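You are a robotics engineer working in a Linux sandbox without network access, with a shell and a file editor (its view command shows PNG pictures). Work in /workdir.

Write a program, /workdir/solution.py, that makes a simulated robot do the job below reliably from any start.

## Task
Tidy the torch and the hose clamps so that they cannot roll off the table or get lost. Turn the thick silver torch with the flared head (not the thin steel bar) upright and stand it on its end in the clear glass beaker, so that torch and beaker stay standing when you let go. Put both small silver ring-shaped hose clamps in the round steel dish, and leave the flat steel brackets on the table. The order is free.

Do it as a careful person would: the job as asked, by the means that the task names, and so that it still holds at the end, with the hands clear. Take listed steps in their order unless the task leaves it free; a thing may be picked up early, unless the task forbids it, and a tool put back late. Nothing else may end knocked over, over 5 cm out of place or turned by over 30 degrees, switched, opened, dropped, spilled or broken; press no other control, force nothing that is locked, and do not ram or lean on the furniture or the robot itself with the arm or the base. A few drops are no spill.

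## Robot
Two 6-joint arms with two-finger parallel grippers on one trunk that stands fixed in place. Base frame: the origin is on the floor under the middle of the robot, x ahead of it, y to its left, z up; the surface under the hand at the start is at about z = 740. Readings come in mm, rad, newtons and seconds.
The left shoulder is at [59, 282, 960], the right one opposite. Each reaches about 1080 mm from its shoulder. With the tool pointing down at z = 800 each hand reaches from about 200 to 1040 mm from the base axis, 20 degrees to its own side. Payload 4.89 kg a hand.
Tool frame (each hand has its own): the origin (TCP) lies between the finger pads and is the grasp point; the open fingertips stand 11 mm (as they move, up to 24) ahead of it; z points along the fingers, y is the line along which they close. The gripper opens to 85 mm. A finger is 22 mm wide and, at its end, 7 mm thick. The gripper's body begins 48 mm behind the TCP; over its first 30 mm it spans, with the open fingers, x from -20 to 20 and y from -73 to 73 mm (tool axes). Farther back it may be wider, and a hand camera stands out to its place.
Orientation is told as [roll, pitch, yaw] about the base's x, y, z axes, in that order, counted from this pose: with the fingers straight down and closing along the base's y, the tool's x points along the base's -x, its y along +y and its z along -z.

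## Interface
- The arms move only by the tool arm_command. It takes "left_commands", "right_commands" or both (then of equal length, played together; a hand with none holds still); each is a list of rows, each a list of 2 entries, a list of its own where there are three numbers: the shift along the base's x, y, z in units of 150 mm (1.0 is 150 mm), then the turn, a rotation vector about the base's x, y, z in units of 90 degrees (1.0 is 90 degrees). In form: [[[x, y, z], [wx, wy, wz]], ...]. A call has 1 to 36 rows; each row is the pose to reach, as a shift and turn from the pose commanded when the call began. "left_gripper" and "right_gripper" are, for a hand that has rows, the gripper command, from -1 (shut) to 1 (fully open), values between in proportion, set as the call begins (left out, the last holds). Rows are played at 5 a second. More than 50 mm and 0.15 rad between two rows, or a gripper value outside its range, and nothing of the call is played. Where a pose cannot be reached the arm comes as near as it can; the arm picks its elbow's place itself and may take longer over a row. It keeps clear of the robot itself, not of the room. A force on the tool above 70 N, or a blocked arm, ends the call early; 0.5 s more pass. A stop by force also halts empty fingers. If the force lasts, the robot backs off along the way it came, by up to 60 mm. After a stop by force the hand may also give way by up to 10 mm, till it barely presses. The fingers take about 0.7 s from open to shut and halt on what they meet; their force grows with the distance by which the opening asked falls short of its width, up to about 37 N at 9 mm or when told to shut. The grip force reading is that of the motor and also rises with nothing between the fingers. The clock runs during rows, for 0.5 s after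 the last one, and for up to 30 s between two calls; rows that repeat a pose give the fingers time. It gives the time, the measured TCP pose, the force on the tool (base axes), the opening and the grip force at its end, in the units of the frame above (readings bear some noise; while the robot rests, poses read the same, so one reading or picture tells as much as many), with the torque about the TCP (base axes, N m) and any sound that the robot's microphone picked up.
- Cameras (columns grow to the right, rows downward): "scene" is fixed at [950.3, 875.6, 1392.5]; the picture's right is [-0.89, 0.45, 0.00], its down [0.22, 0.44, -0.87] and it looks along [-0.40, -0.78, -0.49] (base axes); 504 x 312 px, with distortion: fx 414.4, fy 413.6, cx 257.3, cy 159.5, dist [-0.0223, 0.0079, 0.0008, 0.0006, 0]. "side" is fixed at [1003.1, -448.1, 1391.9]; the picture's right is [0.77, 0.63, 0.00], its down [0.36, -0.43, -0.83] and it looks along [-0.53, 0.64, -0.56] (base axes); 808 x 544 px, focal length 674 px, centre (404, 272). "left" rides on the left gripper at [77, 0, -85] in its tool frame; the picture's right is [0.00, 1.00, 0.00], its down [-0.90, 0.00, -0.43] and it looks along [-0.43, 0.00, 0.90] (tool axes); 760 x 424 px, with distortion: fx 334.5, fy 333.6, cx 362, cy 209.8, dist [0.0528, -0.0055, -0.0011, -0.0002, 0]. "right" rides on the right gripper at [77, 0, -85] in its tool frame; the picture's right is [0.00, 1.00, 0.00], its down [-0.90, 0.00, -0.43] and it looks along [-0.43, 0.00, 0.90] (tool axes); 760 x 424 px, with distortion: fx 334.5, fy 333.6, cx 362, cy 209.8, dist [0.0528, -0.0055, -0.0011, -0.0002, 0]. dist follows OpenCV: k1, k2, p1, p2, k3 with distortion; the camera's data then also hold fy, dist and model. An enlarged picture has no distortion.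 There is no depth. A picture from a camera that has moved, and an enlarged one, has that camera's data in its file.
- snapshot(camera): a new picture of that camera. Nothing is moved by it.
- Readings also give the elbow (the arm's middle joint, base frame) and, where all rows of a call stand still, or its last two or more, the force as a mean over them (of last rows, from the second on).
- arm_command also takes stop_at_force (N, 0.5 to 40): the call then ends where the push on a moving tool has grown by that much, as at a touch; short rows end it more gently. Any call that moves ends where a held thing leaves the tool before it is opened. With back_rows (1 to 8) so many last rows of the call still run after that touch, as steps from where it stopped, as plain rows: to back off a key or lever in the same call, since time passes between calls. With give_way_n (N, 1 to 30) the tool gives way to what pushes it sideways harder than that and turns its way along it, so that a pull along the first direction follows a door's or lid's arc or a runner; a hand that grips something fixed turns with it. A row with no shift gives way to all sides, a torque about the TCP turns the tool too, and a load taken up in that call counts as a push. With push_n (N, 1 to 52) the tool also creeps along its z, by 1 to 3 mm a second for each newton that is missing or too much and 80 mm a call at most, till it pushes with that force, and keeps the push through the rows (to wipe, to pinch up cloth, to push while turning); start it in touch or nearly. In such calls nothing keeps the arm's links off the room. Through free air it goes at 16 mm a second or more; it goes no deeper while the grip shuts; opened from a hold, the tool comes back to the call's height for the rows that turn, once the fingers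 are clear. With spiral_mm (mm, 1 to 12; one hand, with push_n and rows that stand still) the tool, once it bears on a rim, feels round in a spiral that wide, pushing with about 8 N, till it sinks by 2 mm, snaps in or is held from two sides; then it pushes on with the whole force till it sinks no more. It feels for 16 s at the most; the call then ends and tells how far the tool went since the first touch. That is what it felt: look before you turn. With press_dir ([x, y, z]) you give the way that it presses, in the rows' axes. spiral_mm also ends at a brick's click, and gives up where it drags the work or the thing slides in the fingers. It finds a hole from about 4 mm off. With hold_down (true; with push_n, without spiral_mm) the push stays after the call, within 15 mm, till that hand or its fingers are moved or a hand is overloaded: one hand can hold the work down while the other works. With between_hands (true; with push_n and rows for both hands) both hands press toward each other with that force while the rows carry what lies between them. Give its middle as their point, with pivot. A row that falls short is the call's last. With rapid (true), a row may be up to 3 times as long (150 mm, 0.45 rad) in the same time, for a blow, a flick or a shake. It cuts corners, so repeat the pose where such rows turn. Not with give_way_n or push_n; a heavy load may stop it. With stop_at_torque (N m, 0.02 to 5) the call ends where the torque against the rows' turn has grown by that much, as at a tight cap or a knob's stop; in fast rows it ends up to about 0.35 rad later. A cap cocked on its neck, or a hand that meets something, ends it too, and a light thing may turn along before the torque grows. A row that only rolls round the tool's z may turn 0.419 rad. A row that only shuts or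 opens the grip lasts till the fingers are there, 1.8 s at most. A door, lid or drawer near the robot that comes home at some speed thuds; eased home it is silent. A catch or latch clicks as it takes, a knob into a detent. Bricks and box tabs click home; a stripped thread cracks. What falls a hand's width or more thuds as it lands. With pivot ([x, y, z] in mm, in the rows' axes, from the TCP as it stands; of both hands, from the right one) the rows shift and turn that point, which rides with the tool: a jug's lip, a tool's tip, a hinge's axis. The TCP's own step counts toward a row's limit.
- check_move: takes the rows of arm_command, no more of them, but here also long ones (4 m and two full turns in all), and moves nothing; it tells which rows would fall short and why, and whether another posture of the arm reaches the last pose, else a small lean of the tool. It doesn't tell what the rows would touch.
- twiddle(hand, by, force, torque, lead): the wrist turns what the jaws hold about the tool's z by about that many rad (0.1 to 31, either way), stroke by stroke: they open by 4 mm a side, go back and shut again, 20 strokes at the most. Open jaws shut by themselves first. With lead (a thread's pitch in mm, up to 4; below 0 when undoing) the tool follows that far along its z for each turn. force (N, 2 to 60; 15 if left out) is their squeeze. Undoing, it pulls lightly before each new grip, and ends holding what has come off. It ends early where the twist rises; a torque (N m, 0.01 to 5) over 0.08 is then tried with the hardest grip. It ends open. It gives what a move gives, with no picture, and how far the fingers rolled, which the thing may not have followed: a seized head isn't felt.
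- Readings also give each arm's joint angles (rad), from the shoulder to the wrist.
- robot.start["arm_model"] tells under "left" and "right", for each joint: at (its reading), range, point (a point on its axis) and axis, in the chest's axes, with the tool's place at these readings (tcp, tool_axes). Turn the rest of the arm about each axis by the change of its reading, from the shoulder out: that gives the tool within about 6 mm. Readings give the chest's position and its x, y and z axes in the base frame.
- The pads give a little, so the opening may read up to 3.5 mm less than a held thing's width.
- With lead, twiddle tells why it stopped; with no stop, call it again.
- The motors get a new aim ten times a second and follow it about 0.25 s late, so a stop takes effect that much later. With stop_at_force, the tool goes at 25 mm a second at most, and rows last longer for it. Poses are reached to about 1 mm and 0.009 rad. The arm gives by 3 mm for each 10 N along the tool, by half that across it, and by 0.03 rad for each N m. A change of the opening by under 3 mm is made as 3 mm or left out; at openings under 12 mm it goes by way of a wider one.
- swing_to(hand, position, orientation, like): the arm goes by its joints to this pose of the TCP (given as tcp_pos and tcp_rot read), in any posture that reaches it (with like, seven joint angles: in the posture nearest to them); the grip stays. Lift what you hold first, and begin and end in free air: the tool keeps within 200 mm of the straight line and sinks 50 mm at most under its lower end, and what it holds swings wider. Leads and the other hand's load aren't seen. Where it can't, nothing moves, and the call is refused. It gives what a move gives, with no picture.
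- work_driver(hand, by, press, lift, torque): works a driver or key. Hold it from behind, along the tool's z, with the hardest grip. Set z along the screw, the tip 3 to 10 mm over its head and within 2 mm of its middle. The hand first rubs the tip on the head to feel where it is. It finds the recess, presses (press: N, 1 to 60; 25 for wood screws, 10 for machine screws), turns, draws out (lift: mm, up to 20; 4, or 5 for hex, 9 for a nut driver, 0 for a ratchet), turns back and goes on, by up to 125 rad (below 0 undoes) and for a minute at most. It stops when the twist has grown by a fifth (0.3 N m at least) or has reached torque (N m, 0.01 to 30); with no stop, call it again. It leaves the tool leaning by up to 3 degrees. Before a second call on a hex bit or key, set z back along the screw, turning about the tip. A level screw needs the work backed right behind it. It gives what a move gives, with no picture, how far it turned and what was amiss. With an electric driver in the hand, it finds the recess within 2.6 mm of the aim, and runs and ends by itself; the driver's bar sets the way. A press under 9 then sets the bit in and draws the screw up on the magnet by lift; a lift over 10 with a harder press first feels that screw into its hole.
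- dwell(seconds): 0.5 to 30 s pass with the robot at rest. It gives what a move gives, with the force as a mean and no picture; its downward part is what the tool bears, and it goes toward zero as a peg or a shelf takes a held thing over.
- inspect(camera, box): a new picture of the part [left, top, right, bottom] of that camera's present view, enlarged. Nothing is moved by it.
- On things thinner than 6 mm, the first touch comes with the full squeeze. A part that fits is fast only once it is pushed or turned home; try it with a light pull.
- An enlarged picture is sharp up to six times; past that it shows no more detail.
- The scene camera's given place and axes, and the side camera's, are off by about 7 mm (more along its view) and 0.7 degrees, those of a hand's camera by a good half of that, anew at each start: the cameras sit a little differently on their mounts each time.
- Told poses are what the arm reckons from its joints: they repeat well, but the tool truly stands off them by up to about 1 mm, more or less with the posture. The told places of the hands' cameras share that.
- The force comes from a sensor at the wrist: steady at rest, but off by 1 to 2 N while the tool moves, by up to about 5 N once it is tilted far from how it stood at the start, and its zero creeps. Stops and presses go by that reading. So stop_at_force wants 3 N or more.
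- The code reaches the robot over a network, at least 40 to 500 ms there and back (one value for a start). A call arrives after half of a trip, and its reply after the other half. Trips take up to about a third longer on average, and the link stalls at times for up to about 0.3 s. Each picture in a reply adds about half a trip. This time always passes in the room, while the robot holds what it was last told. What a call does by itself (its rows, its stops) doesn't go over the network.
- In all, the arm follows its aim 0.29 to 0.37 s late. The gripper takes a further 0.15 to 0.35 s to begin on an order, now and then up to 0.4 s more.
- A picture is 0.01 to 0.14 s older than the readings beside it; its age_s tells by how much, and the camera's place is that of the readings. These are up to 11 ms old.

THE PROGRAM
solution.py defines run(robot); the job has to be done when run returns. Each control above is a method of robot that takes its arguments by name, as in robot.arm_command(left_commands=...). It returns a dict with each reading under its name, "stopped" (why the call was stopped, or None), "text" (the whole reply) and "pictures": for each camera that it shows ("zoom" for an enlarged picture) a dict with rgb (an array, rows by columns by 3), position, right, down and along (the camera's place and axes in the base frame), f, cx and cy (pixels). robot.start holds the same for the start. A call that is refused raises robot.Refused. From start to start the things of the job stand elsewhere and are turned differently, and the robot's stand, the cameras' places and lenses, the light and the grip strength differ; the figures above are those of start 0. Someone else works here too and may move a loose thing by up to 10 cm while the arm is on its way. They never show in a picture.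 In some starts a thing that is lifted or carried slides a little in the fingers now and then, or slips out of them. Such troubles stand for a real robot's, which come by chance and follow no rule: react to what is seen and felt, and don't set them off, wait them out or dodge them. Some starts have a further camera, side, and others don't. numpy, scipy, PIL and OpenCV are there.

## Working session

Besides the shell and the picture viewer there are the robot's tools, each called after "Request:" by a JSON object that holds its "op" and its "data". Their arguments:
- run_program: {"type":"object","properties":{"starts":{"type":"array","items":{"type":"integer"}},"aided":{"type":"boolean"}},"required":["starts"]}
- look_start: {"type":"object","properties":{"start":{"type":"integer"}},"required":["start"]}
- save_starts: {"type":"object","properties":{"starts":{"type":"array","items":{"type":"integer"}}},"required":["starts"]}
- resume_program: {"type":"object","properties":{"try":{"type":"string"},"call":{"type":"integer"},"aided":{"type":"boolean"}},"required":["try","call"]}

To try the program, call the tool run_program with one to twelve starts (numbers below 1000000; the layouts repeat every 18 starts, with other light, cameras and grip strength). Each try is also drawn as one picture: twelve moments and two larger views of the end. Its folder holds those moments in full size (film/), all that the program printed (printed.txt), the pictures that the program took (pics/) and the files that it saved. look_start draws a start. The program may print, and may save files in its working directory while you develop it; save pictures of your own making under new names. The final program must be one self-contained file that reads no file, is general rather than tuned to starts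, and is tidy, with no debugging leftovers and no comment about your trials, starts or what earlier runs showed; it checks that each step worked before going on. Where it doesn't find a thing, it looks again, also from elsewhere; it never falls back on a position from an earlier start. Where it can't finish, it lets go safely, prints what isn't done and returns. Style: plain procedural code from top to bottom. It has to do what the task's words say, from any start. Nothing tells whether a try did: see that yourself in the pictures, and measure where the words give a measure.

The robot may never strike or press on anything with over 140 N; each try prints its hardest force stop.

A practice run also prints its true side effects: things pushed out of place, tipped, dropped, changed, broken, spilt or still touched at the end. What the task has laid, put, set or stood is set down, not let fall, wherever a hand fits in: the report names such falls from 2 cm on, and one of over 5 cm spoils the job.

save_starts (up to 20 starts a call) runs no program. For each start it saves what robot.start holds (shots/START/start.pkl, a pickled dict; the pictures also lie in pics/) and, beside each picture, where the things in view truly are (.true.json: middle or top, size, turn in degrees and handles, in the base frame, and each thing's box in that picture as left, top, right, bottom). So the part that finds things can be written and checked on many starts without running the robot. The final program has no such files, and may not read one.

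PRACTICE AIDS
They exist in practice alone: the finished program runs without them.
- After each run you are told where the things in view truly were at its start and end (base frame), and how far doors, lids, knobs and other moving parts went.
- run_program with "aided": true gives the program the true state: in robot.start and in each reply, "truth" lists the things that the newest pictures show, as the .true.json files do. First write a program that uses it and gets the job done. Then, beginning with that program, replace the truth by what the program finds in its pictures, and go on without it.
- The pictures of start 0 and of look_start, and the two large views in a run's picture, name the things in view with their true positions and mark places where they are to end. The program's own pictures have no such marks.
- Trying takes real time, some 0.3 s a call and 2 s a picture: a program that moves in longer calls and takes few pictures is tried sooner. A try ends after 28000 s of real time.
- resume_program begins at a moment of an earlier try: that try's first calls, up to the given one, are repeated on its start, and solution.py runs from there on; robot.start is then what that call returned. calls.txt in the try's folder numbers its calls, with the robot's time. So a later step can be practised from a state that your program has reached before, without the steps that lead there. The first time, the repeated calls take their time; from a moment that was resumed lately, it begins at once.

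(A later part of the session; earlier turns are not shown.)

Request:
{"op": "run_program", "data": {"starts": [13,0,2,9,12,16], "aided": true}}

```text
start 13: the program ran to its end; ended at 548 s after 366 calls; force stops 0; side effects: hose clamp was dropped, not set down; hose clamp was let fall 7 cm into its place; picture: runs/016_start13/film.png
truly, at the start (base frame, mm): torch middle [623.0, -160.0, 762.0], turned 114.0 degrees; measuring beaker middle [449.0, -227.0, 787.0], turned -145.0 degrees; hose clamp middle [869.0, 304.0, 750.0], turned -90.0 degrees; parts dish middle [499.0, 412.0, 761.0], turned 13.0 degrees; hose clamp middle [899.0, 239.0, 750.0], turned -90.0 degrees; plus key middle [716.0, 296.0, 785.0], slid to -0.0 (shut 0.0, open 2.0); power key middle [703.0, 294.0, 771.0], slid to -0.0 (shut 0.0, open 2.0); minus key middle [690.0, 292.0, 757.0], slid to -0.0 (shut 0.0, open 2.0); display lead middle [723.0, 389.0, 752.0]; handlebar display middle [733.0, 269.0, 767.0], turned -90.0 degrees; throttle grip middle [805.0, 381.0, 760.0], turned to -0.0 degrees (shut 0.0, open 65.0)
truly, at the end (base frame, mm): torch middle [623.0, -160.0, 762.0], turned 114.0 degrees; measuring beaker middle [449.0, -227.0, 787.0], turned -145.0 degrees; hose clamp middle [763.0, 270.0, 785.0], turned 164.0 degrees; parts dish middle [499.0, 412.0, 761.0], turned 13.0 degrees; hose clamp middle [512.0, 436.0, 760.0], turned 58.0 degrees; right clamp band middle [493.0, 444.0, 760.0], turned to 0.0 degrees (shut 0.0, open 15.0); right clamp screw middle [527.0, 449.0, 760.0], turned to 0.5 degrees (shut 0.0, open 360.0)
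truly, parts that move: plus key slides from 0 (shut) to 2 (open) mm: -0 at the start, -0 to -0 on the way, -0 at the end; power key slides from 0 (shut) to 2 (open) mm: -0 at the start, -0 to -0 on the way, -0 at the end; minus key slides from 0 (shut) to 2 (open) mm: -0 at the start, -0 to -0 on the way, -0 at the end; throttle grip turns from 0 (shut) to 65 (open) degrees: -0 at the start, -0 to -0 on the way, -0 at the end; zip slider slides from 0 (shut) to 197 (open) mm: 0 at the start, 0 to 0 on the way, 0 at the end; left clamp screw turns from 0 (shut) to 360 (open) degrees: 0 at the start, 0 to 0.2 on the way, 0.2 at the end; case lid turns from 0 (shut) to 170 (open) degrees: -0 at the start, -0 to -0 on the way, -0 at the end; left clamp band turns from 0 (shut) to 15 (open) degrees: -0 at the start, -0 to -0 on the way, 0 at the end
The left hand lost its load, 120 mm above the table.
The left hand lost its load, 75 mm above the table.
Not done: only 1 of the 2 hose clamps could be seen in the dish.

start 0: the program ran to its end; ended at 444 s after 239 calls; force stops 0; side effects: none; picture: runs/016_start0/film.png
truly, at the start (base frame, mm): torch middle [410.0, 0.0, 762.0], turned -134.0 degrees; measuring beaker middle [591.0, 58.0, 787.0], turned -115.0 degrees; hose clamp middle [869.0, 204.0, 750.0], turned -90.0 degrees; parts dish middle [520.0, 365.0, 761.0], turned 143.0 degrees; hose clamp middle [899.0, 139.0, 750.0], turned -90.0 degrees; extension bar middle [500.0, 162.0, 749.0], turned 0.0 degrees; plus key middle [716.0, 196.0, 785.0], slid to -0.0 (shut 0.0, open 2.0); power key middle [703.0, 194.0, 771.0], slid to -0.0 (shut 0.0, open 2.0); minus key middle [690.0, 192.0, 757.0], slid to -0.0 (shut 0.0, open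 2.0); display lead middle [723.0, 289.0, 752.0]
truly, at the end (base frame, mm): torch middle [410.0, 0.0, 762.0], turned -134.0 degrees; measuring beaker middle [591.0, 58.0, 787.0], turned -115.0 degrees; hose clamp middle [496.0, 373.0, 760.0], turned -3.0 degrees; parts dish middle [520.0, 365.0, 761.0], turned 143.0 degrees; hose clamp middle [545.0, 349.0, 760.0], turned -3.0 degrees; left clamp band middle [494.0, 393.0, 760.0], turned to 0.0 degrees (shut 0.0, open 15.0); left clamp screw middle [514.0, 365.0, 760.0], turned to 0.5 degrees (shut 0.0, open 360.0); right clamp band middle [543.0, 370.0, 760.0], turned to 0.0 degrees (shut 0.0, open 15.0); right clamp screw middle [563.0, 342.0, 760.0], turned to 0.2 degrees (shut 0.0, open 360.0)
truly, parts that move: plus key slides from 0 (shut) to 2 (open) mm: -0 at the start, -0 to -0 on the way, -0 at the end; power key slides from 0 (shut) to 2 (open) mm: -0 at the start, -0 to -0 on the way, -0 at the end; minus key slides from 0 (shut) to 2 (open) mm: -0 at the start, -0 to -0 on the way, -0 at the end; throttle grip turns from 0 (shut) to 65 (open) degrees: -0 at the start, -0 to -0 on the way, -0 at the end; zip slider slides from 0 (shut) to 197 (open) mm: 0 at the start, 0 to 0 on the way, 0 at the end; left clamp screw turns from 0 (shut) to 360 (open) degrees: 0 at the start, 0 to 0.5 on the way, 0.5 at the end; left clamp band turns from 0 (shut) to 15 (open) degrees: -0 at the start, -0 to -0 on the way, 0 at the end; cut-off lever turns from 0 (shut) to 26 (open) degrees: -0 at the start, -0 to -0 on the way, -0 at the end
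Done: both hose clamps lie in the dish and the torch stands in the beaker.

start 2: the program ran to its end; ended at 368 s after 190 calls; force stops 0; side effects: none; picture: runs/016_start2/film.png
truly, at the start (base frame, mm): torch middle [494.0, -77.0, 762.0], turned 37.0 degrees; measuring beaker middle [408.0, -215.0, 787.0], turned -54.0 degrees; hose clamp middle [869.0, 254.0, 750.0], turned -90.0 degrees; parts dish middle [508.0, 373.0, 761.0], turned 157.0 degrees; hose clamp middle [899.0, 189.0, 750.0], turned -90.0 degrees; plus key middle [716.0, 246.0, 785.0], slid to -0.0 (shut 0.0, open 2.0); display lead middle [723.0, 339.0, 752.0]; power key middle [703.0, 244.0, 771.0], slid to -0.0 (shut 0.0, open 2.0); minus key middle [690.0, 243.0, 757.0], slid to -0.0 (shut 0.0, open 2.0); extension bar middle [435.0, 90.0, 749.0], turned 0.0 degrees; throttle grip middle [804.0, 331.0, 760.0], turned to -0.0 degrees (shut 0.0, open 65.0); handlebar display middle [733.0, 219.0, 767.0], turned -90.0 degrees
truly, at the end (base frame, mm): torch middle [494.0, -77.0, 762.0], turned 37.0 degrees; measuring beaker middle [408.0, -215.0, 787.0], turned -54.0 degrees; hose clamp middle [532.0, 356.0, 760.0], turned 139.0 degrees; parts dish middle [508.0, 373.0, 761.0], turned 157.0 degrees; hose clamp middle [496.0, 395.0, 760.0], turned 120.0 degrees; right clamp screw middle [481.0, 408.0, 760.0], turned to 0.5 degrees (shut 0.0, open 360.0); right clamp band middle [515.0, 402.0, 760.0], turned to 0.0 degrees (shut 0.0, open 15.0); left clamp screw middle [523.0, 373.0, 760.0], turned to 0.4 degrees (shut 0.0, open 360.0); left clamp band middle [521.0, 339.0, 760.0], turned to 0.0 degrees (shut 0.0, open 15.0)
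truly, parts that move: plus key slides from 0 (shut) to 2 (open) mm: -0 at the start, -0 to -0 on the way, -0 at the end; power key slides from 0 (shut) to 2 (open) mm: -0 at the start, -0 to -0 on the way, -0 at the end; minus key slides from 0 (shut) to 2 (open) mm: -0 at the start, -0 to -0 on the way, -0 at the end; throttle grip turns from 0 (shut) to 65 (open) degrees: -0 at the start, -0 to -0 on the way, -0 at the end; zip slider slides from 0 (shut) to 197 (open) mm: 0 at the start, 0 to 0 on the way, 0 at the end; left clamp screw turns from 0 (shut) to 360 (open) degrees: 0 at the start, 0 to 0.4 on the way, 0.4 at the end; left clamp band turns from 0 (shut) to 15 (open) degrees: -0 at the start, -0 to -0 on the way, 0 at the end; right clamp screw turns from 0 (shut) to 360 (open) degrees: -0 at the start, -0 to 0.5 on the way, 0.5 at the end
Done: both hose clamps lie in the dish and the torch stands in the beaker.

start 9: the program ran to its end; ended at 387 s after 254 calls; force stops 0; side effects: hose clamp was dropped, not set down; hose clamp was let fall 9 cm into its place; picture: runs/016_start9/film.png
truly, at the start (base frame, mm): torch middle [492.0, 52.0, 762.0], turned 133.0 degrees; measuring beaker middle [498.0, -109.0, 787.0], turned -161.0 degrees; hose clamp middle [869.0, 204.0, 750.0], turned -90.0 degrees; parts dish middle [480.0, 476.0, 761.0], turned 116.0 degrees; hose clamp middle [899.0, 139.0, 750.0], turned -90.0 degrees; extension bar middle [500.0, 218.0, 749.0], turned 0.0 degrees
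truly, at the end (base frame, mm): torch middle [492.0, 52.0, 762.0], turned 133.0 degrees; measuring beaker middle [498.0, -109.0, 787.0], turned -161.0 degrees; hose clamp middle [481.0, 501.0, 760.0], turned -95.0 degrees; parts dish middle [480.0, 476.0, 761.0], turned 116.0 degrees; hose clamp middle [751.0, 86.0, 754.0], turned -16.0 degrees; left clamp screw middle [473.0, 483.0, 760.0], turned to 0.4 degrees (shut 0.0, open 360.0); left clamp band middle [501.0, 502.0, 760.0], turned to 0.0 degrees (shut 0.0, open 15.0); extension bar middle [500.0, 218.0, 749.0], turned 0.0 degrees
truly, parts that move: plus key slides from 0 (shut) to 2 (open) mm: -0 at the start, -0 to -0 on the way, -0 at the end; power key slides from 0 (shut) to 2 (open) mm: -0 at the start, -0 to -0 on the way, -0 at the end; minus key slides from 0 (shut) to 2 (open) mm: -0 at the start, -0 to -0 on the way, -0 at the end; throttle grip turns from 0 (shut) to 65 (open) degrees: -0 at the start, -0 to -0 on the way, -0 at the end; zip slider slides from 0 (shut) to 197 (open) mm: 0 at the start, 0 to 0.6 on the way, 0.6 at the end; left clamp screw turns from 0 (shut) to 360 (open) degrees: 0 at the start, 0 to 0.4 on the way, 0.4 at the end; left clamp band turns from 0 (shut) to 15 (open) degrees: -0 at the start, -0 to -0 on the way, 0 at the end; cut-off lever turns from 0 (shut) to 26 (open) degrees: -0 at the start, -0 to -0 on the way, -0 at the end
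Not done: only 1 of the 2 hose clamps could be seen in the dish.

start 12: the program ran to its end; ended at 581 s after 421 calls; force stops 1, the hardest at 70 N; side effects: hose clamp was dropped, not set down; hose clamp was dropped, not set down; hose clamp was let fall 9 cm into its place; hose clamp was let fall 6 cm into its place; picture: runs/016_start12/film.png
truly, at the start (base frame, mm): torch middle [648.0, -240.0, 762.0], turned -156.0 degrees; measuring beaker middle [614.0, -485.0, 787.0], turned 40.0 degrees; hose clamp middle [919.0, 204.0, 750.0], turned -90.0 degrees; parts dish middle [518.0, 90.0, 761.0], turned -52.0 degrees; hose clamp middle [949.0, 139.0, 750.0], turned -90.0 degrees; plus key middle [766.0, 196.0, 785.0], slid to -0.0 (shut 0.0, open 2.0); power key middle [753.0, 194.0, 771.0], slid to -0.0 (shut 0.0, open 2.0); minus key middle [740.0, 193.0, 757.0], slid to -0.0 (shut 0.0, open 2.0); handlebar display middle [783.0, 169.0, 767.0], turned -90.0 degrees; zip slider middle [808.0, 63.0, 765.0], slid to 0.0 (shut 0.0, open 197.0); display lead middle [773.0, 289.0, 752.0]; extension bar middle [550.0, -79.0, 749.0], turned 0.0 degrees; throttle grip middle [854.0, 281.0, 760.0], turned to -0.0 degrees (shut 0.0, open 65.0); left clamp screw middle [913.0, 186.0, 750.0], turned to 0.0 degrees (shut 0.0, open 360.0); case lid middle [918.0, -12.0, 780.0], turned to -0.0 degrees (shut 0.0, open 170.0)
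truly, at the end (base frame, mm): torch middle [648.0, -240.0, 762.0], turned -156.0 degrees; measuring beaker middle [614.0, -485.0, 787.0], turned 40.0 degrees; hose clamp middle [832.0, 231.0, 753.0], turned 141.0 degrees; parts dish middle [518.0, 90.0, 761.0], turned -52.0 degrees; hose clamp middle [850.0, 186.0, 754.0], turned -2.0 degrees
truly, parts that move: plus key slides from 0 (shut) to 2 (open) mm: -0 at the start, -0 to -0 on the way, -0 at the end; power key slides from 0 (shut) to 2 (open) mm: -0 at the start, -0 to -0 on the way, -0 at the end; minus key slides from 0 (shut) to 2 (open) mm: -0 at the start, -0 to -0 on the way, -0 at the end; zip slider slides from 0 (shut) to 197 (open) mm: 0 at the start, 0 to 0 on the way, 0 at the end; throttle grip turns from 0 (shut) to 65 (open) degrees: -0 at the start, -0 to -0 on the way, -0 at the end; left clamp screw turns from 0 (shut) to 360 (open) degrees: 0 at the start, 0 to 0.3 on the way, 0.3 at the end; case lid turns from 0 (shut) to 170 (open) degrees: -0 at the start, -0 to -0 on the way, -0 at the end; left clamp band turns from 0 (shut) to 15 (open) degrees: -0 at the start, -0 to -0 on the way, 0 at the end
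The left hand lost its load, 120 mm above the table.
Not done: only 0 of the 2 hose clamps could be seen in the dish.

start 16: the program ran to its end; ended at 342 s after 234 calls; force stops 0; side effects: hose clamp was dropped, not set down; hose clamp was let fall 10 cm into its place; picture: runs/016_start16/film.png
truly, at the start (base frame, mm): torch middle [411.0, 62.0, 762.0], turned 104.0 degrees; measuring beaker middle [470.0, -231.0, 787.0], turned 117.0 degrees; hose clamp middle [819.0, 254.0, 750.0], turned -90.0 degrees; parts dish middle [365.0, 427.0, 761.0], turned 11.0 degrees; hose clamp middle [849.0, 189.0, 750.0], turned -90.0 degrees; plus key middle [666.0, 246.0, 785.0], slid to -0.0 (shut 0.0, open 2.0); power key middle [653.0, 244.0, 771.0], slid to -0.0 (shut 0.0, open 2.0); display lead middle [673.0, 339.0, 752.0]; minus key middle [640.0, 243.0, 757.0], slid to -0.0 (shut 0.0, open 2.0); handlebar display middle [683.0, 219.0, 767.0], turned -90.0 degrees; extension bar middle [450.0, 201.0, 749.0], turned 0.0 degrees; throttle grip middle [754.0, 331.0, 760.0], turned to -0.0 degrees (shut 0.0, open 65.0); zip slider middle [708.0, 113.0, 765.0], slid to 0.0 (shut 0.0, open 197.0); case lid middle [818.0, 38.0, 780.0], turned to -0.0 degrees (shut 0.0, open 170.0); twist throttle middle [830.0, 335.0, 761.0], turned -78.0 degrees
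truly, at the end (base frame, mm): torch middle [411.0, 62.0, 762.0], turned 104.0 degrees; measuring beaker middle [470.0, -231.0, 787.0], turned 117.0 degrees; hose clamp middle [385.0, 424.0, 760.0], turned -79.0 degrees; parts dish middle [365.0, 427.0, 761.0], turned 11.0 degrees; hose clamp middle [829.0, 414.0, 754.0], turned -105.0 degrees; left clamp band middle [405.0, 431.0, 760.0], turned to -0.0 degrees (shut 0.0, open 15.0); left clamp screw middle [383.0, 404.0, 760.0], turned to -0.1 degrees (shut 0.0, open 360.0); extension bar middle [450.0, 201.0, 749.0], turned 0.0 degrees; display lead middle [673.0, 339.0, 752.0]; plus key middle [666.0, 246.0, 785.0], slid to -0.0 (shut 0.0, open 2.0); power key middle [653.0, 244.0, 771.0], slid to -0.0 (shut 0.0, open 2.0)
truly, parts that move: plus key slides from 0 (shut) to 2 (open) mm: -0 at the start, -0 to -0 on the way, -0 at the end; power key slides from 0 (shut) to 2 (open) mm: -0 at the start, -0 to -0 on the way, -0 at the end; minus key slides from 0 (shut) to 2 (open) mm: -0 at the start, -0 to -0 on the way, -0 at the end; throttle grip turns from 0 (shut) to 65 (open) degrees: -0 at the start, -0 to -0 on the way, -0 at the end; zip slider slides from 0 (shut) to 197 (open) mm: 0 at the start, 0 to 0 on the way, 0 at the end; case lid turns from 0 (shut) to 170 (open) degrees: -0 at the start, -0 to -0 on the way, -0 at the end; left clamp screw turns from 0 (shut) to 360 (open) degrees: 0 at the start, -0.1 to 0.1 on the way, -0.1 at the end; left clamp band turns from 0 (shut) to 15 (open) degrees: -0 at the start, -0 to -0 on the way, -0 at the end
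Not done: only 1 of the 2 hose clamps could be seen in the dish.
```

```bash
cd /workdir; python cl.py '016_*'
```

```text
016_start0 443.5 END 2 True 
  DROP [869, 204, 750]/0 [845, 90, 746]/0 p20: g41(r1,p25) g13(r6,p26) g41(r-17,p29) g41(r-17,p30) STOP+33 g13(r-17,p33) g13(r-17,p34) STOP+35 g41(r-17,p37) g41(r-6,p38) STOP+18 g46(r1,p41) LEFT[841.6, 100.3, 771.3] g13(r2,p44) 
  DROP [869, 204, 750]/0 [804, 51, 789]/0 p45: g41(r-6,p50) SET g41(r11,p65) 
  DROP [872, 228, 750]/1 [545, 349, 760]/0 p66: g41(r8,p72) 
  DROP [923, 332, 746]/0 [545, 349, 760]/0 p73: g41(r5,p79) SET
016_start12 580.8 END 0 True 
  DROP [974, 250, 746]/180 [954, 134, 751]/12 p20: g13(r-1,p27) g13(r18,p28) g41(r-3,p31) g41(r7,p34) g41(r9,p37) g41(r-1,p38) 
  DROP [832, 231, 753]/90 [952, 131, 750]/10 p39: g13(r-6,p48) g13(r12,p49) g41(r6,p52) LEFT[948.8, 134.8, 771.7] g13(r22,p55) g41(r3,p56) STOP+0 g41(r-1,p59) LEFT[969.6, 161.8, 859.6] g41(r6,p72) g41(r26,p78) g13(r14,p135) g41(r9,p141) g41(r13,p154)
016_start13 547.9 END 1 True 
  DROP [871, 304, 750]/0 [872, 276, 755]/152 p20: g41(r8,p25) LEFT[879.8, 308.4, 860.1] g13(r21,p28) g41(r5,p29) 
  DROP [763, 270, 785]/20 [849, 256, 746]/0 p30: g41(r19,p35) LEFT[840.2, 254.7, 814.7] g41(r8,p39) SET g41(r-2,p60) g41(r-9,p76) g13(r-13,p91) g13(r-13,p107) g13(r-13,p125)
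016_start16 341.9 END 1 True 
  DROP [819, 254, 750]/0 [829, 414, 754]/84 p20: g41(r13,p26) 
  DROP [851, 286, 749]/6 [829, 414, 754]/84 p27: g13(r16,p32) SET
016_start2 368.1 END 2 True 
  DROP [871, 253, 750]/0 [847, 275, 750]/7 p20: g41(r13,p25) g41(r22,p26) g41(r9,p29) 
  DROP [837, 214, 746]/0 [829, 261, 749]/6 p30: g41(r28,p35) SET g41(r7,p45) 
  DROP [532, 356, 760]/0 [811, 150, 746]/0 p46: g41(r8,p53) 
  DROP [532, 356, 760]/0 [895, 255, 750]/180 p54: g41(r7,p61) SET
016_start9 386.7 END 1 True 
  DROP [869, 204, 750]/0 [772, 89, 746]/0 p21: g41(r7,p27) g41(r2,p28) STOP+17 g41(r4,p32) g41(r5,p33) 
  DROP [869, 204, 750]/0 [751, 86, 754]/111 p34: g41(r9,p41) SET
```

```bash
cd /workdir && cp final_v2.py solution.py && ls && wc -l src/*.py src_v2/*.py && diff -r src src_v2 | wc -l
```

```text
build.py
cal.pkl
cl.py
data.py
dbg.txt
e1.py
e2.py
e3.py
e4.py
e5.py
e6.py
e7.py
ed.py
ev.py
final_v1.py
final_v2.py
kin.py
kin_test.py
lg.py
mont.py
off.py
pic.py
pics
reg.pkl
runs
sheet.py
sheet_a.png
sheet_b.png
shots
solution.py
src
src_v1
src_v2
start0
summ.py
t_a.py
t_b.py
t_bias.py
t_cal.py
t_false.py
t_glob.py
t_guess.py
t_held.py
t_hold2.py
t_hous.py
t_off.py
t_prof.py
t_rad.py
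t_reg.py
t_rim.py
t_st.py
t_stand.py
t_stay.py
t_torch.py
t_unwrap.py
t_unwrap2.py
t_wrap.py
t_z.py
tsc.py
v
   100 src/aided1.py
    53 src/base0.py
   139 src/camera.py
    75 src/circles.py
    18 src/dbg.py
   164 src/fit.py
    48 src/head.py
   461 src/job.py
   266 src/motion.py
   137 src/search.py
    23 src/test.py
   100 src_v2/aided1.py
    53 src_v2/base0.py
   139 src_v2/camera.py
    74 src_v2/circles.py
    18 src_v2/dbg.py
   145 src_v2/fit.py
    43 src_v2/head.py
   453 src_v2/job.py
   266 src_v2/motion.py
   135 src_v2/search.py
  2910 total
221
```

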